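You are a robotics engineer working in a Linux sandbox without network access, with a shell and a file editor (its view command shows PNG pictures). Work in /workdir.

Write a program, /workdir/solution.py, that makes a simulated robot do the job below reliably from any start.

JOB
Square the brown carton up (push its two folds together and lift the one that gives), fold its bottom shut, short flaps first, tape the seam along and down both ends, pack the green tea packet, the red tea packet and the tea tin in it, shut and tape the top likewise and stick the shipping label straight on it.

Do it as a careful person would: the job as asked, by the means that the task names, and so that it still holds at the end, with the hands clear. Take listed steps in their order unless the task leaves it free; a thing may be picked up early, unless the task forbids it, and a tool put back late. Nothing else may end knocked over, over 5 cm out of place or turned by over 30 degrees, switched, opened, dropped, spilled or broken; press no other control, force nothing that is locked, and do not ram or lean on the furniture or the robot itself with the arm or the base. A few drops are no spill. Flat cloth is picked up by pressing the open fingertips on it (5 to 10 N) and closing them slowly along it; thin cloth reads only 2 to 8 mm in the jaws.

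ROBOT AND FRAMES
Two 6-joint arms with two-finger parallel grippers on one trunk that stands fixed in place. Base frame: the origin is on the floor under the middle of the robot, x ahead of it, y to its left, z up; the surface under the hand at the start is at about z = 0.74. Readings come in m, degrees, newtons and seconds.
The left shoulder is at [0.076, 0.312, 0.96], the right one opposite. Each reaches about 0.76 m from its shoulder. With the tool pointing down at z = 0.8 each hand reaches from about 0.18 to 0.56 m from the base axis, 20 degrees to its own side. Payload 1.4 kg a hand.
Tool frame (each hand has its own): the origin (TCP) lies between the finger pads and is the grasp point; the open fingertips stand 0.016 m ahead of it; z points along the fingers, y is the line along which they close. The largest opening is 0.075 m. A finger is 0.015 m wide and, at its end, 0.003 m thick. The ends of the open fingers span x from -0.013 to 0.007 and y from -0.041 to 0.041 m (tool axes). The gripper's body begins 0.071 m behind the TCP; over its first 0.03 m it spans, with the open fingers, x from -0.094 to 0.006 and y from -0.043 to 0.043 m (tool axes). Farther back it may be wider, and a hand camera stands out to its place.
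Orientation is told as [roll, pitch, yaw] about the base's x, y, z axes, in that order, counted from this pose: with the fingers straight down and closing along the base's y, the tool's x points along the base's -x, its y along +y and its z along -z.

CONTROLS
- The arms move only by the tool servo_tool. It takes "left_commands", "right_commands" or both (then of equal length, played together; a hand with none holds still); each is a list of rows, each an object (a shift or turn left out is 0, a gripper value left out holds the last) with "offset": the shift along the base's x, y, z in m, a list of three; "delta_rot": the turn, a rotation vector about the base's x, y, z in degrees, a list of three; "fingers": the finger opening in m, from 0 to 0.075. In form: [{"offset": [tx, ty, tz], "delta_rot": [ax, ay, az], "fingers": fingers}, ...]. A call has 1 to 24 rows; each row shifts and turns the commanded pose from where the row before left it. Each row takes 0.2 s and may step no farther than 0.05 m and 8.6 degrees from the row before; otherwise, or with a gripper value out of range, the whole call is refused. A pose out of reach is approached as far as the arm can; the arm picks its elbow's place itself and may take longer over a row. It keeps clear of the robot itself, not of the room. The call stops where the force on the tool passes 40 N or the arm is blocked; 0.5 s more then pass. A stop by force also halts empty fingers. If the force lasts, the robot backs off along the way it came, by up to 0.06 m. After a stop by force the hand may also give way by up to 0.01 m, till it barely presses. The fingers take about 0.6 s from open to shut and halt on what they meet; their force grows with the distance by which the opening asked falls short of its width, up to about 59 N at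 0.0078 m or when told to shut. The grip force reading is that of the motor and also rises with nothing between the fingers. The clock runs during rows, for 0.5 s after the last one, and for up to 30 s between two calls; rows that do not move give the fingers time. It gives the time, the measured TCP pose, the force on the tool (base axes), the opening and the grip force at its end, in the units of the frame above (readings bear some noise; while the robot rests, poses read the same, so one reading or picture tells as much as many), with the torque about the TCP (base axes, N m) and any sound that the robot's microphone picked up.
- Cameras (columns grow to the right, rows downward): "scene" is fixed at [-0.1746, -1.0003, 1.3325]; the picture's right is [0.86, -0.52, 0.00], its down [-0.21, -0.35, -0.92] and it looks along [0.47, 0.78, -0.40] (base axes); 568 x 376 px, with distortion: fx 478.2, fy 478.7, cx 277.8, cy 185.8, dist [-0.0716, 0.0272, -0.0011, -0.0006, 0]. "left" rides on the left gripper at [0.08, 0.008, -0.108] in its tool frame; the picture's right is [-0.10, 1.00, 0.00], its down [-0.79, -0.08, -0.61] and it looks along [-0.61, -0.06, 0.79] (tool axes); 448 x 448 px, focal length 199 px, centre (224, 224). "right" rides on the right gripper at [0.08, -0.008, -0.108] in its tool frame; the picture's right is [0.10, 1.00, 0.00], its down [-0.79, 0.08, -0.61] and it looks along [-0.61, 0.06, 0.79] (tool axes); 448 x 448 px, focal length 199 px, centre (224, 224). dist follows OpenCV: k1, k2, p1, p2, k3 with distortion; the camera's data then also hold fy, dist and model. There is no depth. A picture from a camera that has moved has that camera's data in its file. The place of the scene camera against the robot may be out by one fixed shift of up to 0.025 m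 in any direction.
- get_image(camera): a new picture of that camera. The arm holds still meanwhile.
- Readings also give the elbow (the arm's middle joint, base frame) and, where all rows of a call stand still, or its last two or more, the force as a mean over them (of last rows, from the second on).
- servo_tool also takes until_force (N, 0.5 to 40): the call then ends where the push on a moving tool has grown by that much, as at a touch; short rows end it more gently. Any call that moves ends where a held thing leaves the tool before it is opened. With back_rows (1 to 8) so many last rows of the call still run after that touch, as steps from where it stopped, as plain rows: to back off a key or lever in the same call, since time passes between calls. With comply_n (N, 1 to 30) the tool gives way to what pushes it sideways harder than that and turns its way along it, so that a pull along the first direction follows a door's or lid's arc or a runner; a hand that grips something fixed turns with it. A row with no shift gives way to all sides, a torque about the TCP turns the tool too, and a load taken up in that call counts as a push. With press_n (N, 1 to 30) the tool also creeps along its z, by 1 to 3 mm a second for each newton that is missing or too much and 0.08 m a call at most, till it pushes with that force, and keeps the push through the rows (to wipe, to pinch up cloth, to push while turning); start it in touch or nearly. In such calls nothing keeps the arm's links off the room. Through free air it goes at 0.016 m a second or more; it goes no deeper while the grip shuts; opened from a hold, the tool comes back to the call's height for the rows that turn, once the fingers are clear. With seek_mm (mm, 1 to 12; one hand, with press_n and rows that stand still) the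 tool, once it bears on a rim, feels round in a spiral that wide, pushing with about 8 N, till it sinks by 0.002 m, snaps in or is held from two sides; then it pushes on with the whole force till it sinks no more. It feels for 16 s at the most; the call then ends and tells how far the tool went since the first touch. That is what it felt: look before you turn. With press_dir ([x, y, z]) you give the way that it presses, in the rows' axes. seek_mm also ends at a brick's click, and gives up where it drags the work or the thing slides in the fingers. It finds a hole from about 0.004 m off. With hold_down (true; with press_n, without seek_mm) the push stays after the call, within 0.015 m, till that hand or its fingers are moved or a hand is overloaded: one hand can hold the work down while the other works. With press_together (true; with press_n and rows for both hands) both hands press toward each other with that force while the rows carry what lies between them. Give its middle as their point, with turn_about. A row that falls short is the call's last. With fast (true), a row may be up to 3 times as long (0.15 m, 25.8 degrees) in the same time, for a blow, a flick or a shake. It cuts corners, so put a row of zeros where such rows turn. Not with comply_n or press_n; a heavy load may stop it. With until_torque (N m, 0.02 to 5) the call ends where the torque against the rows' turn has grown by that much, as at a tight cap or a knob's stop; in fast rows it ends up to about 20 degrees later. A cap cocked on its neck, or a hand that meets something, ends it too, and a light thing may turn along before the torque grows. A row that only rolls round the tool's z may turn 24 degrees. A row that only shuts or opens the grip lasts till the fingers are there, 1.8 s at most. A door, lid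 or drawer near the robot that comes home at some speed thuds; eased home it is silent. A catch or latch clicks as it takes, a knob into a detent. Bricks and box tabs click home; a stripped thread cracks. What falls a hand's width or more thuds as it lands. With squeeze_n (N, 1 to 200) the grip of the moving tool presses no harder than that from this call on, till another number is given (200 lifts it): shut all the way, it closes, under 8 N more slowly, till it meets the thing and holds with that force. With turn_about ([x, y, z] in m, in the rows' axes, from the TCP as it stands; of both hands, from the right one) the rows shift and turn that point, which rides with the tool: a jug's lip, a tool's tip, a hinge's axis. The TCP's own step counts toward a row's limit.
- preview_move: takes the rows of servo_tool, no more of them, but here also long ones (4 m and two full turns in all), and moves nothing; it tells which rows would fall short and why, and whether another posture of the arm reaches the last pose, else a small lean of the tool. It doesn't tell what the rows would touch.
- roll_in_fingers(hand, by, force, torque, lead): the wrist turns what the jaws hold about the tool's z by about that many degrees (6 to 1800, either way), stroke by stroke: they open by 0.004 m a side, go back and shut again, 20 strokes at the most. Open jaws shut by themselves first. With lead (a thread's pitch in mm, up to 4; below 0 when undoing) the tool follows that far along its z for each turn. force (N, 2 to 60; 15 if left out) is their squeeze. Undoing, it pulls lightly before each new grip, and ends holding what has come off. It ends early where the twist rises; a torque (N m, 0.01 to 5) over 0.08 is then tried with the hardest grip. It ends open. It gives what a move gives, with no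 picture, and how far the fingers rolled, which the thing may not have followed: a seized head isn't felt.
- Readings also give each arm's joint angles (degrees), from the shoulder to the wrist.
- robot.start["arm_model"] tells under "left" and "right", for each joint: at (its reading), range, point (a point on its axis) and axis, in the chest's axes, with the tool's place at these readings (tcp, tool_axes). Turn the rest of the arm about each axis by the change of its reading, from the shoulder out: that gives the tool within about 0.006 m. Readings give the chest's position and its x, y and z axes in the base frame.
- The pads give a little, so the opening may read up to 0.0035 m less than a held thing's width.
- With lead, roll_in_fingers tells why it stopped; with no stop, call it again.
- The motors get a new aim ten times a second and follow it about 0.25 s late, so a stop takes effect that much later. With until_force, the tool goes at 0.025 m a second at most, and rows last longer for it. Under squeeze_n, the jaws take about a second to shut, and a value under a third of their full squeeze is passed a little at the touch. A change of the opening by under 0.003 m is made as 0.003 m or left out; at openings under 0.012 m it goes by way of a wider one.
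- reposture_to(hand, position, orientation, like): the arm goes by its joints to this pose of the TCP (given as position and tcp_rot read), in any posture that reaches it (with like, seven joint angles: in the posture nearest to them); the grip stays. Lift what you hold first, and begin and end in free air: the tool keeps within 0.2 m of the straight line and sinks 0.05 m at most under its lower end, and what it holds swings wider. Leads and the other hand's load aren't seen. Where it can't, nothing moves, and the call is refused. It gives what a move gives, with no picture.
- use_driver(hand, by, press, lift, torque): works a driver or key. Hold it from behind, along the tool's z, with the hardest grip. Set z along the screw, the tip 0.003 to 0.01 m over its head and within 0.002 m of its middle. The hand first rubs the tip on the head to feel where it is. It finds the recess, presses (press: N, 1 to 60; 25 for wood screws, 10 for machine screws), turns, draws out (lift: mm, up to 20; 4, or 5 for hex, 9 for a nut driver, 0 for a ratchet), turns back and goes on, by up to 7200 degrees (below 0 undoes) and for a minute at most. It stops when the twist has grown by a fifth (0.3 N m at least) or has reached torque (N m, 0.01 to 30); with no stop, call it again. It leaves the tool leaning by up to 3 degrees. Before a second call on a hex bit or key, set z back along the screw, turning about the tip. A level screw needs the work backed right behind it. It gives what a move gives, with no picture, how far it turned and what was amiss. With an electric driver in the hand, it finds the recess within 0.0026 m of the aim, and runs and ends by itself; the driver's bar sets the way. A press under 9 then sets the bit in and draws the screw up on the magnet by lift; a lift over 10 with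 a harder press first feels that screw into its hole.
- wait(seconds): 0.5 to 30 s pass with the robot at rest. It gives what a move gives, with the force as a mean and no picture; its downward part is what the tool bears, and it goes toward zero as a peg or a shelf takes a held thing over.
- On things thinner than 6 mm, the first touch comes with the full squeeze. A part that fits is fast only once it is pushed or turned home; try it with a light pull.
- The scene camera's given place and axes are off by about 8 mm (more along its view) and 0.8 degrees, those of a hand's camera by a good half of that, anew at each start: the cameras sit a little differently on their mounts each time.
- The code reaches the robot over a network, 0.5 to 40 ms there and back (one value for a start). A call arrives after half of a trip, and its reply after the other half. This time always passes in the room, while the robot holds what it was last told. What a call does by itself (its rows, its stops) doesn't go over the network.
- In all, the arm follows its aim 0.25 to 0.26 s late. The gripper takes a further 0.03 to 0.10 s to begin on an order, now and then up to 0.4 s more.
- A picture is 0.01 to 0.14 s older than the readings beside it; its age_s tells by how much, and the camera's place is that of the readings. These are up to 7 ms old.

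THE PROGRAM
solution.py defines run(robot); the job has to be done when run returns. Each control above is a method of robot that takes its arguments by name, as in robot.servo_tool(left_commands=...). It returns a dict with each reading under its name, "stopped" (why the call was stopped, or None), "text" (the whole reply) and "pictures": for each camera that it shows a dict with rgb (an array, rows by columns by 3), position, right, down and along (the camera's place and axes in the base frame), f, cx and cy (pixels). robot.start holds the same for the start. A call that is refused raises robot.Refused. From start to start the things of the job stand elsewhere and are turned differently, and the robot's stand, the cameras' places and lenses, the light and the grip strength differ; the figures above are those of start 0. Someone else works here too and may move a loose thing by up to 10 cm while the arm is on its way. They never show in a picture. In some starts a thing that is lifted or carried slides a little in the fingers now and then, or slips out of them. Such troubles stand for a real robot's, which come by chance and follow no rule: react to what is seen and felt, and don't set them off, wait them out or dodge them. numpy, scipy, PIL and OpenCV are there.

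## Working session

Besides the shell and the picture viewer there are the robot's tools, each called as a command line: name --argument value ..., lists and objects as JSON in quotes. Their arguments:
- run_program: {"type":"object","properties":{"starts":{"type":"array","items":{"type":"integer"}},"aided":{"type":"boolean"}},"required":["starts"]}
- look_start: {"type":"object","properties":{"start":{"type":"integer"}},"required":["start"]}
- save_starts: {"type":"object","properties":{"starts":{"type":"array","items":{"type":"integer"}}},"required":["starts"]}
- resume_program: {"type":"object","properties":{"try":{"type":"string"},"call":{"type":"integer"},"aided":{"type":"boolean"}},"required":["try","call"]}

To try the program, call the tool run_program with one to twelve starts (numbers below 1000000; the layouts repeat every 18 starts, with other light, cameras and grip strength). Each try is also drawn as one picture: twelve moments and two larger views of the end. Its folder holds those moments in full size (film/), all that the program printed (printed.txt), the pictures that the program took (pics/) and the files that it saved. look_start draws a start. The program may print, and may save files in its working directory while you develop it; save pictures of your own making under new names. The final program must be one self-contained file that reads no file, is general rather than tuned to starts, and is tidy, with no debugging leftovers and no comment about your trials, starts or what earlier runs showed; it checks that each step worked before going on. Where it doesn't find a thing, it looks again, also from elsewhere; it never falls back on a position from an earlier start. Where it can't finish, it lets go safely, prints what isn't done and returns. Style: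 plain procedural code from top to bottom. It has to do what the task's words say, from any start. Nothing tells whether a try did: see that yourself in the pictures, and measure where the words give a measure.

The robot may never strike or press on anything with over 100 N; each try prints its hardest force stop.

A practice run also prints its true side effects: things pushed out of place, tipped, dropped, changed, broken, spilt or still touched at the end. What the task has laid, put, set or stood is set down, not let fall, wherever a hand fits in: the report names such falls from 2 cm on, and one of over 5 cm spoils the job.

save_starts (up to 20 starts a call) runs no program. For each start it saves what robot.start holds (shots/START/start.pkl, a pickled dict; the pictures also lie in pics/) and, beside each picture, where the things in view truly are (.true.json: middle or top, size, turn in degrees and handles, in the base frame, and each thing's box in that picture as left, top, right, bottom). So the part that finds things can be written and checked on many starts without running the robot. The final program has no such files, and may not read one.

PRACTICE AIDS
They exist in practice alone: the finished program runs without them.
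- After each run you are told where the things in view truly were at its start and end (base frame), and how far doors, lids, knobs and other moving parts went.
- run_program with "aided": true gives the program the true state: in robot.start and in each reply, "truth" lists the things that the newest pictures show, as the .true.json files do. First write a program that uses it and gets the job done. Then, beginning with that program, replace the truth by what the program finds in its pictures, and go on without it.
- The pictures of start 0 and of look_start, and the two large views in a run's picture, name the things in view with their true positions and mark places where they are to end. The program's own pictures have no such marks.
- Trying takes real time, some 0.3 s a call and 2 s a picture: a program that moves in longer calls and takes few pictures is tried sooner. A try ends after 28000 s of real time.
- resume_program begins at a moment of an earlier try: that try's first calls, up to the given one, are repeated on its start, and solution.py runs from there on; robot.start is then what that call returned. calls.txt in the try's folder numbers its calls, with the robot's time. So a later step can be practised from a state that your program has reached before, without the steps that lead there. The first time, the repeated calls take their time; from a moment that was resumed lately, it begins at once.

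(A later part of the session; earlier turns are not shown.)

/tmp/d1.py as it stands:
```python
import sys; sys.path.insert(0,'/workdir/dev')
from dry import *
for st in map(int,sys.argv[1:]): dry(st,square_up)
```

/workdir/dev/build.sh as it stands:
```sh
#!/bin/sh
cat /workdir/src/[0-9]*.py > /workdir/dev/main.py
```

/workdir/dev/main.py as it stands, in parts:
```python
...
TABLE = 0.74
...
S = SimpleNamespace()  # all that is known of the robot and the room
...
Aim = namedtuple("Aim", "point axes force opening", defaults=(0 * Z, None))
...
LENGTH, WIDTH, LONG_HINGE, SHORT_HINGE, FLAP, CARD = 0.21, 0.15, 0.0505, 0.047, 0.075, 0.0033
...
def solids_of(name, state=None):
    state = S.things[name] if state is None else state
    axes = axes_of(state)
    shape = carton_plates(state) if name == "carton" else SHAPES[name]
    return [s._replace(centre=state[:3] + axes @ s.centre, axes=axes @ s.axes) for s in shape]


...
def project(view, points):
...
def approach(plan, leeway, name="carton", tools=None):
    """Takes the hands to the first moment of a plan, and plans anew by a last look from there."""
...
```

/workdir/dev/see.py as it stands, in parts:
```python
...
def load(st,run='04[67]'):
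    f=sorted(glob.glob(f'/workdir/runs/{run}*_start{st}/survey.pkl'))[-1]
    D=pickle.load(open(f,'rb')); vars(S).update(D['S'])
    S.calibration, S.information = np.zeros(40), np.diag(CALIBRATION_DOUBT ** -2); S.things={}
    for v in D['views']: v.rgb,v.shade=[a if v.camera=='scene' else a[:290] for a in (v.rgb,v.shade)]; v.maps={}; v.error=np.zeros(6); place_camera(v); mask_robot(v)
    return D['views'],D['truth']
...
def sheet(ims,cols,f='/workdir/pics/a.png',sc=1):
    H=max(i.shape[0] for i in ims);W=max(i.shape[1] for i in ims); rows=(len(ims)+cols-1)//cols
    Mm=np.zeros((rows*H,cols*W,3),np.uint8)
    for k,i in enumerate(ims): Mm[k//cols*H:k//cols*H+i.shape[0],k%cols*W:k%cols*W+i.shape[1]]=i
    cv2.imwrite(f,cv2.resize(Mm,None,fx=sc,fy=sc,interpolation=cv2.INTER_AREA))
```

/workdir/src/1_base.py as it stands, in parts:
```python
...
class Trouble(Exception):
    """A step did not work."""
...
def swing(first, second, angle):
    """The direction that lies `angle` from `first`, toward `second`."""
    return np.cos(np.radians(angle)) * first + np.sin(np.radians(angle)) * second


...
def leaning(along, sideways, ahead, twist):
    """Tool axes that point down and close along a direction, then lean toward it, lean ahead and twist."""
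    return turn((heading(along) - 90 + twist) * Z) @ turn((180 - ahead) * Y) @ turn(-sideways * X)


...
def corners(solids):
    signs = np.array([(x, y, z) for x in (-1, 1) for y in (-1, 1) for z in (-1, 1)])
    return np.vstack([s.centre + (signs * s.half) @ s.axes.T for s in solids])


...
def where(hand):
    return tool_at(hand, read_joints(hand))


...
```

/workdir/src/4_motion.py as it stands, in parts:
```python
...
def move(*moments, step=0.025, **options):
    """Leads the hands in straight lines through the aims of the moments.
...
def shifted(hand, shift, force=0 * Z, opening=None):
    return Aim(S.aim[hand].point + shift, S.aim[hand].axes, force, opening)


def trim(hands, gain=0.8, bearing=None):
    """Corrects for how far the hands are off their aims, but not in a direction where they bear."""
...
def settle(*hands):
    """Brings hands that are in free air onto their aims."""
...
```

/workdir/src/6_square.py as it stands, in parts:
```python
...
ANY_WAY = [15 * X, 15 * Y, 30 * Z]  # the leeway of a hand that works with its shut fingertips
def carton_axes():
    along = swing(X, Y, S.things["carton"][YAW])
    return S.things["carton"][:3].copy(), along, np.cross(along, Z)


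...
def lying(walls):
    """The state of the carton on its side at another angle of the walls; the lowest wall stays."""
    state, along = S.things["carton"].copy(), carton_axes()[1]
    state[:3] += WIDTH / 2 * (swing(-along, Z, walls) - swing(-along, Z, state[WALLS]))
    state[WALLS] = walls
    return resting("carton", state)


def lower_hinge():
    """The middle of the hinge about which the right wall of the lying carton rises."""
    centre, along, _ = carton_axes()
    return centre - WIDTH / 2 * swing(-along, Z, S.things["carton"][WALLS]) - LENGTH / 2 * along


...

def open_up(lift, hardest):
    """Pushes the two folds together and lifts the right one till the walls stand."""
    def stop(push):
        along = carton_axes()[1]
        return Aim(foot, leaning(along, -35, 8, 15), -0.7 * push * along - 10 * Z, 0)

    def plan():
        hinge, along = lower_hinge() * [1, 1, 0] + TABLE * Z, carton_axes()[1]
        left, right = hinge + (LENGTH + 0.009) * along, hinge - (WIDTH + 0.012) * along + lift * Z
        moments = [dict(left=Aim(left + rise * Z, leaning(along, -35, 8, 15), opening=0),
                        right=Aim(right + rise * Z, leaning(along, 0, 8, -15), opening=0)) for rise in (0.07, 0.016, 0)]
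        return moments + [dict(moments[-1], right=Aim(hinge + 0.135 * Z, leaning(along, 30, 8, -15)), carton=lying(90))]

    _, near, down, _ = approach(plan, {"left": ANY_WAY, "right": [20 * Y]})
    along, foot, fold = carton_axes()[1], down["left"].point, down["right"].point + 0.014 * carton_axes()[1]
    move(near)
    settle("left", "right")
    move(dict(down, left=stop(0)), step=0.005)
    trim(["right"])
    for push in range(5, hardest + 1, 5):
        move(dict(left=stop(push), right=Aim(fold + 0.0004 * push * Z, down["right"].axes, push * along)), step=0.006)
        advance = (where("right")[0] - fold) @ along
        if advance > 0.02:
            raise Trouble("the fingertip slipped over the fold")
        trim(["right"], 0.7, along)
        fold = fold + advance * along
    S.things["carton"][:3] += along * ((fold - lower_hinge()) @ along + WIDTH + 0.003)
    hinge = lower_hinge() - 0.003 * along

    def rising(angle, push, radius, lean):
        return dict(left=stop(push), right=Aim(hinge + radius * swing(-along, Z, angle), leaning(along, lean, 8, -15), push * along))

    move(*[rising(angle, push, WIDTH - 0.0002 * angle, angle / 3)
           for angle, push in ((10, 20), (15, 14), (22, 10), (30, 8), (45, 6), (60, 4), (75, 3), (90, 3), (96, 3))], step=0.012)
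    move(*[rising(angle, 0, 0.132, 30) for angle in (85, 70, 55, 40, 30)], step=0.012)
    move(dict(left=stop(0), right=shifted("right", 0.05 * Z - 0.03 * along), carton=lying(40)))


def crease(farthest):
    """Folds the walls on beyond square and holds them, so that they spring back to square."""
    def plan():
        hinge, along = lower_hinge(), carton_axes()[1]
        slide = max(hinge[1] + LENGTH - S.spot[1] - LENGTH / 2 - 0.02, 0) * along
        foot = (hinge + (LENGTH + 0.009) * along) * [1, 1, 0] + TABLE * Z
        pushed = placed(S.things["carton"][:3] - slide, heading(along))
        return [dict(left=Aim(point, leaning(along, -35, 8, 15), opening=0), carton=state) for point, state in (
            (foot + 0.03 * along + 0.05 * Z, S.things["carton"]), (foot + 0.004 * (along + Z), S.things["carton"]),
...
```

```bash
cd /workdir; python - <<'EOF'
import sys; sys.path.insert(0,'/workdir/dev')
from see import *
ims=[]
for st in (4,9,14,7):
    D=pickle.load(open(f'/tmp/sv{st}.pkl','rb')); vars(S).update(D['S']); V=D['V']
    v=V[-1]; im=cv2.resize(v.rgb[...,::-1],None,fx=1.5,fy=1.5)
    tea, gun = corners(solids_of("tea board")), corners(solids_of("gun board")); near=min(tea[:,0].min(),gun[:,0].min())
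    for dx,col in((0,(0,0,255)),(-0.05,(0,255,0)),(-0.1,(255,0,0))):
        for u in project(v,np.array([[near+dx,y,.74] for y in np.arange(-.7,.2,.02)])): cv2.circle(im,(int(u[0]*1.5),int(u[1]*1.5)),1,col,-1)
    ims.append(im); print(st,near)
sheet(ims,2)
EOF
```

```text
4 0.40492774885503896
9 0.35000576672006034
14 0.36436400107328204
7 0.21746077479732784
```

View /workdir/pics/a.png

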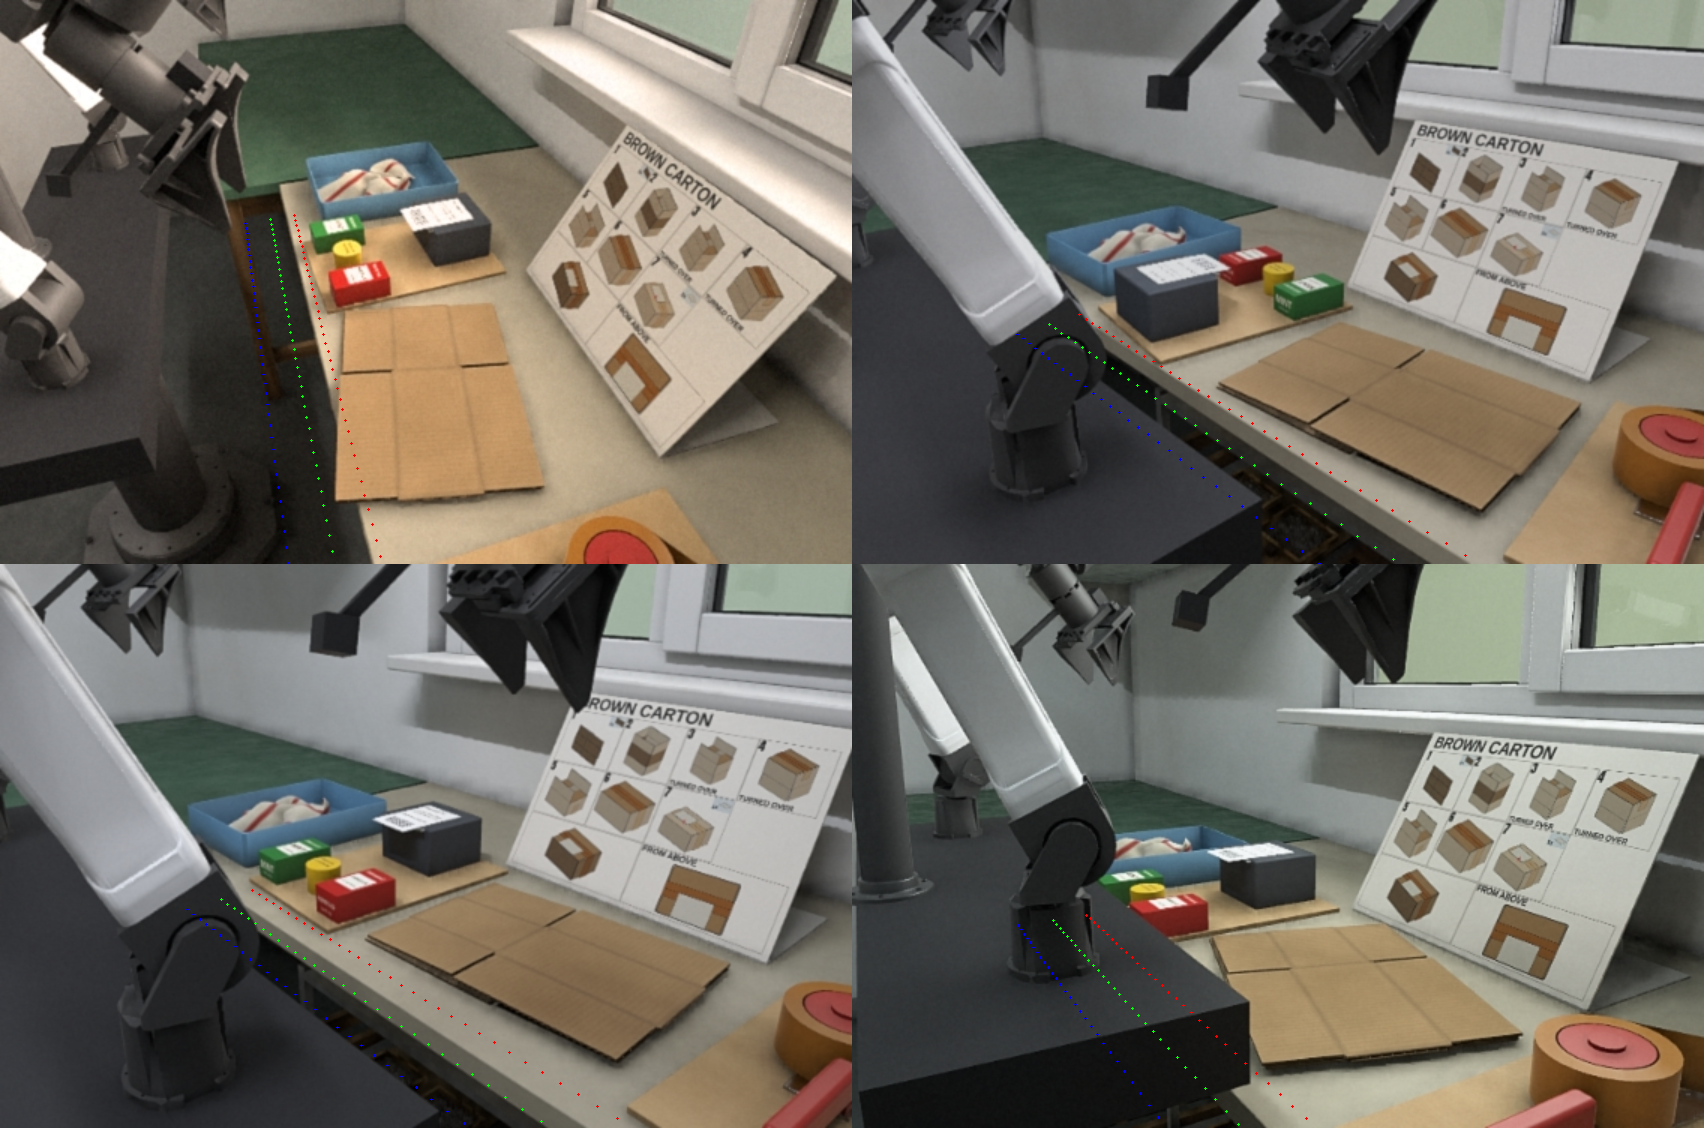

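```bash
cd /workdir; python - <<'EOF'
p='src/6_square.py'; s=open(p).read()
a=s.index('def open_up('); b=s.index('def crease')
new='''def open_up(lift, hardest):
    """Pushes the two folds together and lifts the right one till the walls stand."""
    def stop(push):
        return Aim(foot.point, foot.axes, -0.7 * push * along - 10 * Z)

    def rising(angle, push, radius, lean):
        along = carton_axes()[1]
        point = lower_hinge() - 0.003 * along + radius * swing(-along, Z, angle)
        return dict(right=Aim(point, leaning(along, lean, 8, -15), push * along), carton=lying(angle))

    def plan():
        hinge, along = lower_hinge() * [1, 1, 0] + TABLE * Z, carton_axes()[1]
        left, right = hinge + (LENGTH + 0.009) * along, hinge - (WIDTH + 0.012) * along + lift * Z
        moments = [dict(left=Aim(left + rise * Z, leaning(along, -35, 8, 15), opening=0),
                        right=Aim(right + rise * Z, leaning(along, 0, 8, -15), opening=0)) for rise in (0.07, 0.016, 0)]
        return moments + [rising(angle, 0, WIDTH, angle / 3) for angle in (45, 70, 96)]

    _, near, down, *_ = approach(plan, {"left": ANY_WAY, "right": [20 * Y]})
    along, foot = carton_axes()[1], down["left"]
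    fold = down["right"].point + 0.014 * along
    move(near)
    settle("left", "right")
    move(dict(down, left=stop(0)), step=0.005)
    trim(["right"])
    for push in range(5, hardest + 1, 5):
        move(dict(left=stop(push), right=Aim(fold + 0.0004 * push * Z, down["right"].axes, push * along)), step=0.006)
        advance = (where("right")[0] - fold) @ along
        if advance > 0.02:
            raise Trouble("the fingertip slipped over the fold")
        trim(["right"], 0.7, along)
        fold = fold + advance * along
    S.things["carton"][:3] += along * ((fold - lower_hinge()) @ along + WIDTH + 0.003)
    move(*[dict(rising(angle, push, WIDTH - 0.0002 * angle, angle / 3), left=stop(push))
           for angle, push in ((10, 20), (15, 14), (22, 10), (30, 8), (45, 6), (60, 4), (75, 3), (90, 3), (96, 3))], step=0.012)
    move(*[dict(rising(angle, 0, 0.132, 30), left=stop(0)) for angle in (85, 70, 55, 40, 30)], step=0.012)
    move(dict(right=shifted("right", 0.05 * Z - 0.03 * along), carton=lying(40)))


'''
s=s[:a]+new+s[b:]
open(p,'w').write(s)
EOF
sh dev/build.sh; python /tmp/d1.py 4 9 5
```

```text
4 spot [ 480. -332.] 1s sim 36s TROUBLE the right hand cannot reach @square_up:1231/open_up:1166/move:716
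9 spot [ 425. -264.] 1s sim 127s crease:l[sp51 room-1 arm307]
5 spot [ 420. -160.] 1s sim 126s 
```

run_program --starts '[0,4,5,7,9,16]' --aided true

```text
start 0: the program ran to its end; ended at 241 s after 112 calls; force stops 0; side effects: none; picture: runs/048_start0/film.png
truly, at the start (base frame, m): brown carton middle [0.43, -0.141, 0.742], turned -91.0 degrees; tea packet middle [0.379, 0.246, 0.768], turned -91.0 degrees; brown carton inside top [0.385, -0.141, 0.818], turned -91.0 degrees; tea packet middle [0.376, 0.084, 0.768], turned -91.0 degrees; tea tin middle [0.378, 0.165, 0.768], turned -91.0 degrees; shipping label middle [0.548, 0.162, 0.823], turned -91.0 degrees; brown carton left bottom flap middle [0.345, -0.11, 0.748], turned to 0.0 degrees (shut 90.0, open 0.0); brown carton front bottom flap middle [0.341, -0.14, 0.742], turned to 0.0 degrees (shut 90.0, open 0.0); brown carton left wall middle [0.43, -0.111, 0.748], turned to 2.0 degrees (shut 90.0, open 0.0); brown carton back bottom flap middle [0.339, -0.29, 0.751], turned to 0.0 degrees (shut 90.0, open 0.0); brown carton left top flap middle [0.515, -0.112, 0.748], turned to 0.0 degrees (shut 90.0, open 0.0); brown carton back wall middle [0.427, -0.291, 0.751], turned to 178.0 degrees (shut 90.0, open 0.0); brown carton right bottom flap middle [0.342, -0.32, 0.744], turned to -0.0 degrees (shut 90.0, open 0.0); brown carton front top flap middle [0.519, -0.143, 0.742], turned to 0.0 degrees (shut 90.0, open 0.0); brown carton right wall middle [0.427, -0.321, 0.744], turned to 2.0 degrees (shut 90.0, open 0.0); brown carton back top flap middle [0.516, -0.292, 0.751], turned to 0.0 degrees (shut 90.0, open 0.0)
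truly, at the end (base frame, m): brown carton middle [0.45, -0.111, 0.742], turned -91.0 degrees; tea packet middle [0.379, 0.246, 0.768], turned -91.0 degrees; tea packet middle [0.377, 0.102, 0.768], turned -91.0 degrees; tea tin middle [0.378, 0.165, 0.768], turned -91.0 degrees; shipping label middle [0.548, 0.162, 0.823], turned -91.0 degrees; brown carton back wall middle [0.449, -0.124, 0.895], turned to 95.1 degrees (shut 90.0, open 0.0); brown carton back bottom flap middle [0.36, -0.123, 0.895], turned to 0.0 degrees (shut 90.0, open 0.0); brown carton back top flap middle [0.538, -0.126, 0.895], turned to 0.0 degrees (shut 90.0, open 0.0); brown carton right wall middle [0.447, -0.225, 0.818], turned to 84.9 degrees (shut 90.0, open 0.0); brown carton right bottom flap middle [0.362, -0.223, 0.818], turned to 0.0 degrees (shut 90.0, open 0.0); brown carton left wall middle [0.452, -0.011, 0.819], turned to 84.9 degrees (shut 90.0, open 0.0); brown carton right top flap middle [0.532, -0.226, 0.818], turned to 0.0 degrees (shut 90.0, open 0.0); brown carton left bottom flap middle [0.367, -0.009, 0.819], turned to 0.3 degrees (shut 90.0, open 0.0); brown carton left top flap middle [0.537, -0.013, 0.819], turned to 0.0 degrees (shut 90.0, open 0.0); parts board middle [0.478, 0.163, 0.744], turned -91.0 degrees; label feeder middle [0.574, 0.162, 0.785], turned -91.0 degrees
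truly, parts that move: brown carton left bottom flap turns from 90 (shut) to 0 (open) degrees: 0 at the start, 0 to 0.3 on the way, 0.3 at the end; brown carton front bottom flap turns from 90 (shut) to 0 (open) degrees: 0 at the start, 0 to 0.4 on the way, 0.4 at the end; brown carton left wall turns from 90 (shut) to 0 (open) degrees: 2 at the start, 2 to 129.9 on the way, 84.9 at the end; brown carton back bottom flap turns from 90 (shut) to 0 (open) degrees: 0 at the start, 0 to 0 on the way, 0 at the end; brown carton left top flap turns from 90 (shut) to 0 (open) degrees: 0 at the start, 0 to 0.1 on the way, 0 at the end; brown carton back wall turns from 90 (shut) to 0 (open) degrees: 178 at the start, 50.1 to 178 on the way, 95.1 at the end; brown carton right bottom flap turns from 90 (shut) to 0 (open) degrees: -0 at the start, -0 to -0 on the way, 0 at the end; brown carton front top flap turns from 90 (shut) to 0 (open) degrees: 0 at the start, 0 to 1.2 on the way, 1.2 at the end

start 4: the program ran to its end; ended at 224 s after 171 calls; force stops 0; side effects: none; picture: runs/048_start4/film.png
truly, at the start (base frame, m): tea packet middle [0.468, 0.041, 0.768], turned -87.0 degrees; brown carton inside top [0.496, -0.276, 0.818], turned -103.0 degrees; tea packet middle [0.476, -0.121, 0.768], turned -87.0 degrees; tea tin middle [0.472, -0.04, 0.768], turned -87.0 degrees; shipping label middle [0.642, -0.032, 0.823], turned -87.0 degrees; brown carton left bottom flap middle [0.463, -0.238, 0.748], turned to 0.0 degrees (shut 90.0, open 0.0); brown carton front bottom flap middle [0.453, -0.266, 0.742], turned to 0.0 degrees (shut 90.0, open 0.0); brown carton back bottom flap middle [0.42, -0.413, 0.751], turned to 0.0 degrees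 (shut 90.0, open 0.0); brown carton left wall middle [0.546, -0.257, 0.748], turned to 2.0 degrees (shut 90.0, open 0.0); brown carton right bottom flap middle [0.417, -0.443, 0.744], turned to -0.0 degrees (shut 90.0, open 0.0); brown carton back wall middle [0.506, -0.432, 0.751], turned to 178.0 degrees (shut 90.0, open 0.0); brown carton right wall middle [0.5, -0.462, 0.744], turned to 2.0 degrees (shut 90.0, open 0.0); brown carton left top flap middle [0.629, -0.275, 0.748], turned to 0.0 degrees (shut 90.0, open 0.0); tea towel middle [0.579, 0.196, 0.768], its own corners [[0.587, 0.295, 0.749], [0.687, 0.252, 0.745], [0.643, 0.196, 0.775], [0.463, 0.204, 0.745]], 17% lying open; brown carton front top flap middle [0.626, -0.305, 0.742], turned to 0.0 degrees (shut 90.0, open 0.0); parts board middle [0.572, -0.035, 0.744], turned -87.0 degrees
truly, at the end (base frame, m): brown carton middle [0.476, -0.316, 0.742], turned -94.0 degrees; tea packet middle [0.47, 0.046, 0.768], turned -88.0 degrees; tea packet middle [0.482, -0.097, 0.768], turned -76.0 degrees; tea tin middle [0.472, -0.035, 0.768], turned -88.0 degrees; shipping label middle [0.642, -0.03, 0.823], turned -88.0 degrees; brown carton right wall middle [0.465, -0.467, 0.802], turned to 52.8 degrees (shut 90.0, open 0.0); brown carton left wall middle [0.48, -0.255, 0.805], turned to 52.8 degrees (shut 90.0, open 0.0); brown carton left bottom flap middle [0.396, -0.248, 0.805], turned to -0.3 degrees (shut 90.0, open 0.0); brown carton right top flap middle [0.549, -0.473, 0.802], turned to 0.2 degrees (shut 90.0, open 0.0); brown carton right bottom flap middle [0.38, -0.461, 0.802], turned to 0.1 degrees (shut 90.0, open 0.0); brown carton back wall middle [0.469, -0.406, 0.865], turned to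 127.2 degrees (shut 90.0, open 0.0); brown carton left top flap middle [0.565, -0.261, 0.805], turned to 0.1 degrees (shut 90.0, open 0.0); brown carton back top flap middle [0.558, -0.413, 0.865], turned to 0.2 degrees (shut 90.0, open 0.0); brown carton back bottom flap middle [0.381, -0.399, 0.865], turned to 0.2 degrees (shut 90.0, open 0.0); parts board middle [0.572, -0.031, 0.744], turned -88.0 degrees; brown carton front bottom flap middle [0.387, -0.309, 0.742], turned to 0.6 degrees (shut 90.0, open 0.0)
truly, parts that move: brown carton left bottom flap turns from 90 (shut) to 0 (open) degrees: 0 at the start, -0.3 to 1.1 on the way, -0.3 at the end; brown carton front bottom flap turns from 90 (shut) to 0 (open) degrees: 0 at the start, -0.7 to 0.6 on the way, 0.6 at the end; brown carton back bottom flap turns from 90 (shut) to 0 (open) degrees: 0 at the start, 0 to 0.2 on the way, 0.2 at the end; brown carton left wall turns from 90 (shut) to 0 (open) degrees: 2 at the start, 2 to 116.5 on the way, 52.8 at the end; brown carton right bottom flap turns from 90 (shut) to 0 (open) degrees: -0 at the start, -0 to 0.2 on the way, 0.1 at the end; brown carton back wall turns from 90 (shut) to 0 (open) degrees: 178 at the start, 63.5 to 178 on the way, 127.2 at the end; brown carton right wall turns from 90 (shut) to 0 (open) degrees: 2 at the start, 2 to 116.5 on the way, 52.8 at the end; brown carton left top flap turns from 90 (shut) to 0 (open) degrees: 0 at the start, 0 to 0.1 on the way, 0.1 at the end
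Could not square the carton up: the carton did not open.
Could not square the carton up: the right hand cannot reach.
Could not square the carton up: the left hand cannot reach.

start 5: the program ran to its end; ended at 173 s after 113 calls; force stops 0; side effects: none; picture: runs/048_start5/film.png
truly, at the start (base frame, m): tea packet middle [0.38, 0.232, 0.768], turned -90.0 degrees; brown carton inside top [0.45, -0.124, 0.818], turned -83.0 degrees; tea packet middle [0.38, 0.07, 0.768], turned -90.0 degrees; tea tin middle [0.38, 0.151, 0.768], turned -90.0 degrees; shipping label middle [0.55, 0.151, 0.823], turned -90.0 degrees; brown carton left bottom flap middle [0.407, -0.099, 0.748], turned to 0.0 degrees (shut 90.0, open 0.0); brown carton front bottom flap middle [0.407, -0.129, 0.742], turned to 0.0 degrees (shut 90.0, open 0.0); parts board middle [0.48, 0.151, 0.744], turned -90.0 degrees; brown carton left wall middle [0.491, -0.089, 0.748], turned to 2.0 degrees (shut 90.0, open 0.0); brown carton back bottom flap middle [0.424, -0.278, 0.751], turned to 0.0 degrees (shut 90.0, open 0.0); brown carton right bottom flap middle [0.431, -0.307, 0.744], turned to -0.0 degrees (shut 90.0, open 0.0); label feeder middle [0.576, 0.151, 0.785], turned -90.0 degrees; brown carton back wall middle [0.512, -0.267, 0.751], turned to 178.0 degrees (shut 90.0, open 0.0); brown carton left top flap middle [0.576, -0.079, 0.748], turned to 0.0 degrees (shut 90.0, open 0.0); brown carton right wall middle [0.516, -0.298, 0.744], turned to 2.0 degrees (shut 90.0, open 0.0); tea towel middle [0.479, 0.396, 0.768], its own corners [[0.487, 0.495, 0.749], [0.587, 0.452, 0.745], [0.543, 0.396, 0.775], [0.363, 0.404, 0.745]], 17% lying open
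truly, at the end (base frame, m): brown carton middle [0.437, -0.13, 0.742], turned -87.0 degrees; tea packet middle [0.38, 0.232, 0.768], turned -90.0 degrees; tea packet middle [0.38, 0.07, 0.768], turned -90.0 degrees; tea tin middle [0.38, 0.151, 0.768], turned -90.0 degrees; shipping label middle [0.55, 0.151, 0.823], turned -90.0 degrees; brown carton back wall middle [0.441, -0.2, 0.878], turned to 118.2 degrees (shut 90.0, open 0.0); brown carton back bottom flap middle [0.352, -0.205, 0.878], turned to 0.0 degrees (shut 90.0, open 0.0); brown carton back top flap middle [0.53, -0.195, 0.878], turned to 0.0 degrees (shut 90.0, open 0.0); brown carton left wall middle [0.433, -0.058, 0.811], turned to 61.8 degrees (shut 90.0, open 0.0); brown carton left bottom flap middle [0.348, -0.063, 0.811], turned to 0.0 degrees (shut 90.0, open 0.0); brown carton left top flap middle [0.518, -0.054, 0.811], turned to 0.0 degrees (shut 90.0, open 0.0); brown carton right wall middle [0.445, -0.271, 0.809], turned to 61.8 degrees (shut 90.0, open 0.0); brown carton right bottom flap middle [0.36, -0.276, 0.809], turned to 0.0 degrees (shut 90.0, open 0.0); brown carton right top flap middle [0.529, -0.267, 0.809], turned to -0.0 degrees (shut 90.0, open 0.0); brown carton front bottom flap middle [0.348, -0.134, 0.742], turned to 0.1 degrees (shut 90.0, open 0.0); parts board middle [0.48, 0.151, 0.744], turned -90.0 degrees
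truly, parts that move: brown carton left bottom flap turns from 90 (shut) to 0 (open) degrees: 0 at the start, 0 to 0 on the way, 0 at the end; brown carton front bottom flap turns from 90 (shut) to 0 (open) degrees: 0 at the start, 0 to 0.1 on the way, 0.1 at the end; brown carton left wall turns from 90 (shut) to 0 (open) degrees: 2 at the start, 2 to 124.7 on the way, 61.8 at the end; brown carton back bottom flap turns from 90 (shut) to 0 (open) degrees: 0 at the start, 0 to 0 on the way, 0 at the end; brown carton right bottom flap turns from 90 (shut) to 0 (open) degrees: -0 at the start, -0 to -0 on the way, 0 at the end; brown carton back wall turns from 90 (shut) to 0 (open) degrees: 178 at the start, 55.3 to 178 on the way, 118.2 at the end; brown carton left top flap turns from 90 (shut) to 0 (open) degrees: 0 at the start, 0 to 0 on the way, 0 at the end; brown carton right wall turns from 90 (shut) to 0 (open) degrees: 2 at the start, 2 to 124.7 on the way, 61.8 at the end
Could not square the carton up: the carton was not found.
Could not square the carton up: the carton was not found.
Could not square the carton up: the carton was not found.

start 7: the program ran to its end; ended at 320 s after 191 calls; force stops 1, the hardest at 50 N; side effects: none; picture: runs/048_start7/film.png
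truly, at the start (base frame, m): brown carton middle [0.418, -0.145, 0.742], turned -108.0 degrees; tea packet middle [0.29, 0.197, 0.768], turned -90.0 degrees; brown carton inside top [0.376, -0.132, 0.818], turned -108.0 degrees; tea packet middle [0.29, 0.035, 0.768], turned -90.0 degrees; tea tin middle [0.29, 0.116, 0.768], turned -90.0 degrees; shipping label middle [0.46, 0.116, 0.823], turned -90.0 degrees; brown carton left bottom flap middle [0.347, -0.091, 0.748], turned to 0.0 degrees (shut 90.0, open 0.0); brown carton front bottom flap middle [0.334, -0.118, 0.742], turned to 0.0 degrees (shut 90.0, open 0.0); parts board middle [0.39, 0.116, 0.744], turned -90.0 degrees; brown carton left wall middle [0.428, -0.117, 0.748], turned to 2.0 degrees (shut 90.0, open 0.0); label feeder middle [0.486, 0.116, 0.785], turned -90.0 degrees; brown carton back bottom flap middle [0.288, -0.261, 0.751], turned to 0.0 degrees (shut 90.0, open 0.0); brown carton back wall middle [0.373, -0.288, 0.751], turned to 178.0 degrees (shut 90.0, open 0.0); brown carton left top flap middle [0.508, -0.142, 0.748], turned to 0.0 degrees (shut 90.0, open 0.0); brown carton right bottom flap middle [0.283, -0.291, 0.744], turned to -0.0 degrees (shut 90.0, open 0.0); brown carton front top flap middle [0.503, -0.172, 0.742], turned to 0.0 degrees (shut 90.0, open 0.0)
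truly, at the end (base frame, m): brown carton middle [0.385, -0.171, 0.742], turned -91.0 degrees; tea packet middle [0.29, 0.197, 0.768], turned -90.0 degrees; brown carton inside top [0.34, -0.17, 0.818], turned -91.0 degrees; tea packet middle [0.29, 0.035, 0.768], turned -90.0 degrees; tea tin middle [0.29, 0.116, 0.768], turned -90.0 degrees; shipping label middle [0.46, 0.116, 0.823], turned -90.0 degrees; brown carton left bottom flap middle [0.3, -0.139, 0.752], turned to -0.1 degrees (shut 90.0, open 0.0); brown carton left wall middle [0.385, -0.14, 0.752], turned to 4.5 degrees (shut 90.0, open 0.0); brown carton back bottom flap middle [0.294, -0.319, 0.757], turned to 0.0 degrees (shut 90.0, open 0.0); brown carton back wall middle [0.383, -0.32, 0.757], turned to 175.5 degrees (shut 90.0, open 0.0); brown carton front bottom flap middle [0.296, -0.17, 0.742], turned to 0.4 degrees (shut 90.0, open 0.0); brown carton right bottom flap middle [0.298, -0.35, 0.748], turned to 0.1 degrees (shut 90.0, open 0.0); brown carton right wall middle [0.383, -0.351, 0.748], turned to 4.5 degrees (shut 90.0, open 0.0); brown carton left top flap middle [0.47, -0.141, 0.752], turned to -0.0 degrees (shut 90.0, open 0.0); brown carton back top flap middle [0.472, -0.321, 0.758], turned to -0.2 degrees (shut 90.0, open 0.0); brown carton front top flap middle [0.474, -0.172, 0.742], turned to 0.4 degrees (shut 90.0, open 0.0)
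truly, parts that move: brown carton left bottom flap turns from 90 (shut) to 0 (open) degrees: 0 at the start, -0.1 to 0 on the way, -0.1 at the end; brown carton front bottom flap turns from 90 (shut) to 0 (open) degrees: 0 at the start, 0 to 1.2 on the way, 0.4 at the end; brown carton left wall turns from 90 (shut) to 0 (open) degrees: 2 at the start, 2 to 86.1 on the way, 4.5 at the end; brown carton back bottom flap turns from 90 (shut) to 0 (open) degrees: 0 at the start, 0 to 0 on the way, 0 at the end; brown carton back wall turns from 90 (shut) to 0 (open) degrees: 178 at the start, 93.9 to 178 on the way, 175.5 at the end; brown carton left top flap turns from 90 (shut) to 0 (open) degrees: 0 at the start, 0 to 0 on the way, -0 at the end; brown carton right bottom flap turns from 90 (shut) to 0 (open) degrees: -0 at the start, -0 to 0.1 on the way, 0.1 at the end; brown carton front top flap turns from 90 (shut) to 0 (open) degrees: 0 at the start, 0 to 1.2 on the way, 0.4 at the end
Could not square the carton up: the arm was stopped: stopped in row 20 (right hand): the force on the tool passed its limit at 50 N (the readings are from after the stop); the commanded pose is now the measured one.
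Could not square the carton up: the carton is not square.
Could not square the carton up: the carton was not found.

start 9: the program ran to its end; ended at 298 s after 159 calls; force stops 1, the hardest at 40 N; side effects: none; picture: runs/048_start9/film.png
truly, at the start (base frame, m): tea packet middle [0.606, -0.044, 0.768], turned 82.0 degrees; brown carton inside top [0.449, -0.223, 0.818], turned -85.0 degrees; tea packet middle [0.628, 0.116, 0.768], turned 82.0 degrees; tea tin middle [0.617, 0.036, 0.768], turned 82.0 degrees; shipping label middle [0.449, 0.06, 0.823], turned 82.0 degrees; brown carton left bottom flap middle [0.406, -0.197, 0.748], turned to 0.0 degrees (shut 90.0, open 0.0); brown carton front bottom flap middle [0.405, -0.227, 0.742], turned to 0.0 degrees (shut 90.0, open 0.0); brown carton left wall middle [0.491, -0.19, 0.748], turned to 2.0 degrees (shut 90.0, open 0.0); brown carton back bottom flap middle [0.418, -0.377, 0.751], turned to 0.0 degrees (shut 90.0, open 0.0); brown carton right bottom flap middle [0.425, -0.406, 0.744], turned to -0.0 degrees (shut 90.0, open 0.0); brown carton back wall middle [0.507, -0.369, 0.751], turned to 178.0 degrees (shut 90.0, open 0.0); tea towel middle [0.529, 0.296, 0.768], its own corners [[0.537, 0.395, 0.749], [0.637, 0.352, 0.745], [0.593, 0.296, 0.775], [0.413, 0.304, 0.745]], 17% lying open; brown carton left top flap middle [0.576, -0.182, 0.748], turned to 0.0 degrees (shut 90.0, open 0.0); brown carton right wall middle [0.509, -0.399, 0.744], turned to 2.0 degrees (shut 90.0, open 0.0); brown carton front top flap middle [0.582, -0.212, 0.742], turned to 0.0 degrees (shut 90.0, open 0.0); label feeder middle [0.423, 0.063, 0.785], turned 82.0 degrees
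truly, at the end (base frame, m): brown carton middle [0.444, -0.278, 0.742], turned -94.0 degrees; tea packet middle [0.61, -0.026, 0.768], turned 69.0 degrees; brown carton inside top [0.399, -0.275, 0.818], turned -94.0 degrees; tea packet middle [0.628, 0.117, 0.768], turned 82.0 degrees; tea tin middle [0.617, 0.036, 0.768], turned 82.0 degrees; shipping label middle [0.449, 0.06, 0.823], turned 82.0 degrees; brown carton back wall middle [0.444, -0.271, 0.895], turned to 87.6 degrees (shut 90.0, open 0.0); brown carton back bottom flap middle [0.356, -0.265, 0.895], turned to 0.0 degrees (shut 90.0, open 0.0); brown carton back top flap middle [0.533, -0.277, 0.895], turned to 0.0 degrees (shut 90.0, open 0.0); brown carton right wall middle [0.437, -0.381, 0.819], turned to 92.4 degrees (shut 90.0, open 0.0); brown carton right bottom flap middle [0.352, -0.375, 0.819], turned to -0.1 degrees (shut 90.0, open 0.0); brown carton right top flap middle [0.522, -0.387, 0.819], turned to -0.1 degrees (shut 90.0, open 0.0); brown carton left wall middle [0.451, -0.168, 0.819], turned to 92.4 degrees (shut 90.0, open 0.0); label feeder middle [0.423, 0.063, 0.785], turned 82.0 degrees; brown carton left bottom flap middle [0.367, -0.162, 0.819], turned to -0.0 degrees (shut 90.0, open 0.0); brown carton left top flap middle [0.536, -0.174, 0.819], turned to 1.1 degrees (shut 90.0, open 0.0)
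truly, parts that move: brown carton left bottom flap turns from 90 (shut) to 0 (open) degrees: 0 at the start, 0 to 0 on the way, -0 at the end; brown carton front bottom flap turns from 90 (shut) to 0 (open) degrees: 0 at the start, 0 to 0.5 on the way, 0.5 at the end; brown carton left wall turns from 90 (shut) to 0 (open) degrees: 2 at the start, 2 to 135 on the way, 92.4 at the end; brown carton back bottom flap turns from 90 (shut) to 0 (open) degrees: 0 at the start, 0 to 0 on the way, 0 at the end; brown carton right bottom flap turns from 90 (shut) to 0 (open) degrees: -0 at the start, -0.1 to -0 on the way, -0.1 at the end; brown carton back wall turns from 90 (shut) to 0 (open) degrees: 178 at the start, 45 to 178 on the way, 87.6 at the end; brown carton left top flap turns from 90 (shut) to 0 (open) degrees: 0 at the start, 0 to 1.3 on the way, 1.1 at the end; brown carton right wall turns from 90 (shut) to 0 (open) degrees: 2 at the start, 2 to 135 on the way, 92.4 at the end
Could not square the carton up: the arm was stopped: stopped in row 20 (right hand): the force on the tool passed its limit at 40 N (the readings are from after the stop); the commanded pose is now the measured one.
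Could not square the carton up: the carton was not found.
Could not square the carton up: the carton is not square.

start 16: the program ran to its end; ended at 175 s after 116 calls; force stops 1, the hardest at 43 N; side effects: none; picture: runs/048_start16/film.png
truly, at the start (base frame, m): brown carton middle [0.395, -0.126, 0.742], turned -86.0 degrees; tea packet middle [0.328, 0.244, 0.768], turned -87.0 degrees; brown carton inside top [0.35, -0.129, 0.818], turned -86.0 degrees; tea packet middle [0.337, 0.083, 0.768], turned -87.0 degrees; tea tin middle [0.332, 0.164, 0.768], turned -87.0 degrees; shipping label middle [0.502, 0.174, 0.823], turned -87.0 degrees; brown carton left bottom flap middle [0.308, -0.101, 0.748], turned to 0.0 degrees (shut 90.0, open 0.0); parts board middle [0.432, 0.169, 0.744], turned -87.0 degrees; brown carton front bottom flap middle [0.306, -0.132, 0.742], turned to 0.0 degrees (shut 90.0, open 0.0); brown carton left wall middle [0.393, -0.096, 0.748], turned to 2.0 degrees (shut 90.0, open 0.0); label feeder middle [0.528, 0.175, 0.785], turned -87.0 degrees; tea towel middle [0.429, 0.396, 0.768], its own corners [[0.437, 0.495, 0.749], [0.537, 0.453, 0.745], [0.493, 0.396, 0.775], [0.313, 0.404, 0.745]], 17% lying open; washing tub middle [0.446, 0.415, 0.77], turned -90.0 degrees; brown carton back bottom flap middle [0.315, -0.281, 0.751], turned to 0.0 degrees (shut 90.0, open 0.0); brown carton left top flap middle [0.478, -0.091, 0.748], turned to 0.0 degrees (shut 90.0, open 0.0); brown carton front top flap middle [0.484, -0.121, 0.742], turned to 0.0 degrees (shut 90.0, open 0.0)
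truly, at the end (base frame, m): brown carton middle [0.415, -0.103, 0.742], turned -77.0 degrees; tea packet middle [0.328, 0.244, 0.768], turned -87.0 degrees; brown carton inside top [0.371, -0.114, 0.818], turned -77.0 degrees; tea packet middle [0.337, 0.083, 0.768], turned -87.0 degrees; tea tin middle [0.332, 0.164, 0.768], turned -87.0 degrees; shipping label middle [0.502, 0.174, 0.823], turned -87.0 degrees; brown carton back bottom flap middle [0.358, -0.25, 0.822], turned to 0.0 degrees (shut 90.0, open 0.0); brown carton back wall middle [0.444, -0.229, 0.822], turned to 149.6 degrees (shut 90.0, open 0.0); brown carton left wall middle [0.405, -0.063, 0.783], turned to 30.4 degrees (shut 90.0, open 0.0); brown carton left top flap middle [0.488, -0.044, 0.783], turned to 0.0 degrees (shut 90.0, open 0.0); brown carton left bottom flap middle [0.322, -0.083, 0.783], turned to 0.0 degrees (shut 90.0, open 0.0); brown carton back top flap middle [0.531, -0.209, 0.822], turned to 0.0 degrees (shut 90.0, open 0.0); brown carton right bottom flap middle [0.371, -0.289, 0.78], turned to -0.0 degrees (shut 90.0, open 0.0); brown carton right wall middle [0.454, -0.27, 0.78], turned to 30.4 degrees (shut 90.0, open 0.0); brown carton right top flap middle [0.536, -0.25, 0.78], turned to -0.0 degrees (shut 90.0, open 0.0); brown carton front top flap middle [0.501, -0.083, 0.742], turned to 0.2 degrees (shut 90.0, open 0.0)
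truly, parts that move: brown carton left bottom flap turns from 90 (shut) to 0 (open) degrees: 0 at the start, 0 to 0 on the way, 0 at the end; brown carton front bottom flap turns from 90 (shut) to 0 (open) degrees: 0 at the start, 0 to 0.9 on the way, 0.9 at the end; brown carton left wall turns from 90 (shut) to 0 (open) degrees: 2 at the start, 2 to 87.3 on the way, 30.4 at the end; brown carton back bottom flap turns from 90 (shut) to 0 (open) degrees: 0 at the start, 0 to 0 on the way, 0 at the end; brown carton left top flap turns from 90 (shut) to 0 (open) degrees: 0 at the start, 0 to 0 on the way, 0 at the end; brown carton front top flap turns from 90 (shut) to 0 (open) degrees: 0 at the start, 0 to 0.2 on the way, 0.2 at the end; brown carton back wall turns from 90 (shut) to 0 (open) degrees: 178 at the start, 92.7 to 178 on the way, 149.6 at the end; brown carton right bottom flap turns from 90 (shut) to 0 (open) degrees: -0 at the start, -0 to -0 on the way, -0 at the end
Could not square the carton up: the arm was stopped: stopped in row 18 (right hand): the force on the tool passed its limit at 43 N (the readings are from after the stop); the commanded pose is now the measured one.
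Could not square the carton up: the carton was not found.
Could not square the carton up: the carton was not found.
```

```bash
cd /workdir; for s in 0 5 16; do echo "--- $s"; cut -c1-190 runs/048_start$s/notes.txt | sed 's/\[0 0 0 0|0 0 0 0\]//g; s/\[[-0-9nan ]*|[-0-9nan ]*\]//g' | head -16; done
```

```text
--- 0
[0 0s] === step 0 find the things
[44 94s] === step 1 square the carton up
[48 95s]   look carton True 0.48 (423 -216 746) r90 p0 y88.9 w2.3  TRUE (429 -216 746) r90 p-0 y89.1 w2.0  cpu1
[53 100s]   look carton True 0.45 (422 -215 746) r90 p0 y88.6 w2.4  TRUE (429 -216 746) r90 p-0 y89.1 w2.0  cpu1
[63 109s]   look carton True 0.45 (422 -190 746) r90 p0 y89.1 w2.3  TRUE (429 -190 746) r90 p-0 y89.5 w2.0  cpu1
[69 117s]   look carton True 0.42 (422 -189 746) r90 p0 y89.0 w2.5  TRUE (429 -190 746) r90 p-0 y89.5 w2.0  cpu1
[86 138s]   look carton True 0.35 (432 -156 792) r90 p0 y90.9 w41.1  TRUE (436 -160 794) r90 p-0 y90.2 w41.8  cpu1
[92 144s]   look carton True 0.49 (430 -188 793) r90 p0 y89.6 w42.4  TRUE (439 -189 793) r90 p-0 y89.9 w41.6  cpu1
[98 156s]   STOP stopped in row 4 (right hand): the held thing left the tool; the commanded pose is now the measured one
[110 238s]   look carton True 0.42 (440 -126 819) r90 p0 y88.7 w92.3  TRUE (449 -118 818) r90 p-0 y88.8 w84.9  cpu1
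[112 241s] end (449 -118 818) r90 p-0 y88.8 w84.9 
--- 5
[0 0s] === step 0 find the things
[44 94s] === step 1 square the carton up
[48 95s]   look carton True 0.48 (505 -192 746) r90 p0 y96.7 w2.3  TRUE (504 -193 746) r90 p0 y96.7 w2.0  cpu1
[53 101s]   look carton True 0.46 (505 -191 746) r90 p0 y96.7 w2.3  TRUE (504 -193 746) r90 p-0 y96.7 w2.0  cpu1
[63 111s]   look carton True 0.45 (442 -183 746) r90 p0 y93.3 w2.4  TRUE (439 -185 746) r90 p-0 y93.3 w2.0  cpu1
[69 120s]   look carton True 0.44 (442 -184 746) r90 p0 y93.4 w2.3  TRUE (439 -185 746) r90 p-0 y93.3 w2.0  cpu1
[86 142s]   look carton False 0.21 (459 -107 797) r90 p0 y93.3 w42.4  TRUE (439 -165 810) r90 p-0 y93.0 w61.8  cpu1
[89 146s]   look carton False 0.20 (450 -131 804) r90 p0 y96.2 w49.2  TRUE (439 -165 810) r90 p-0 y93.1 w61.8  cpu1
[92 151s]   look carton False 0.12 (450 -159 802) r90 p0 y98.5 w51.1  TRUE (439 -165 810) r90 p-0 y93.1 w61.8  cpu2
[92 151s] PRINT Could not square the carton up: the carton was not found.
[96 153s]   look carton False 0.08 (456 -145 789) r90 p0 y108.8 w38.8  TRUE (439 -165 810) r90 p-0 y93.1 w61.8  cpu2
[99 157s]   look carton False 0.11 (473 -157 770) r90 p0 y108.0 w22.7  TRUE (439 -165 810) r90 p-0 y93.1 w61.8  cpu1
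[102 161s]   look carton False 0.10 (456 -172 772) r90 p0 y100.1 w22.9  TRUE (439 -165 810) r90 p-0 y93.1 w61.8  cpu2
[102 161s] PRINT Could not square the carton up: the carton was not found.
[106 164s]   look carton False 0.16 (456 -162 772) r90 p0 y95.2 w21.9  TRUE (439 -165 810) r90 p-0 y93.1 w61.8  cpu1
[109 167s]   look carton False 0.13 (471 -158 771) r90 p0 y95.0 w22.5  TRUE (439 -165 810) r90 p-0 y93.1 w61.8  cpu1
--- 16
[0 0s] === step 0 find the things
[44 93s] === step 1 square the carton up
[48 94s]   look carton True 0.50 (387 -204 747) r90 p0 y93.5 w2.0  TRUE (399 -201 746) r90 p0 y93.5 w2.0  cpu1
[53 100s]   look carton True 0.44 (386 -203 747) r90 p0 y93.5 w2.1  TRUE (399 -201 746) r90 p-0 y93.5 w2.0  cpu1
[63 108s]   look carton True 0.45 (397 -196 746) r90 p0 y92.2 w2.2  TRUE (410 -194 746) r90 p-0 y92.4 w2.0  cpu1
[69 116s]   look carton True 0.46 (397 -196 746) r90 p0 y92.4 w2.4  TRUE (410 -194 746) r90 p-0 y92.4 w2.0  cpu1
[84 136s]   look carton True 0.45 (397 -170 783) r90 p0 y92.2 w30.3  TRUE (409 -170 782) r90 p-0 y91.7 w31.2  cpu1
[90 142s]   look carton True 0.45 (404 -203 775) r90 p0 y93.9 w25.6  TRUE (417 -202 776) r90 p0 y93.6 w25.4  cpu1
[93 150s]   STOP stopped in row 18 (right hand): the force on the tool passed its limit at 43 N (the readings are from after th
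[93 150s] PRINT Could not square the carton up: the arm was stopped: stopped in row 18 (right hand): the force on the tool passed its limit at 43 N (the readings are from after the stop); th
[99 154s]   look carton False 0.17 (412 -169 789) r90 p0 y98.1 w37.3  TRUE (430 -166 782) r90 p0 y103.3 w30.4  cpu1
[102 158s]   look carton False 0.18 (412 -170 789) r90 p0 y99.7 w37.8  TRUE (429 -166 782) r90 p0 y103.2 w30.4  cpu1
[105 164s]   look carton False 0.20 (413 -170 789) r90 p0 y101.2 w37.2  TRUE (429 -166 782) r90 p0 y103.2 w30.4  cpu2
[105 164s] PRINT Could not square the carton up: the carton was not found.
[109 166s]   look carton False 0.21 (416 -177 787) r90 p0 y102.2 w35.4  TRUE (429 -166 782) r90 p0 y103.2 w30.4  cpu1
[112 170s]   look carton False 0.22 (413 -169 788) r90 p0 y102.6 w35.4  TRUE (430 -166 782) r90 p0 y103.3 w30.4  cpu1
```

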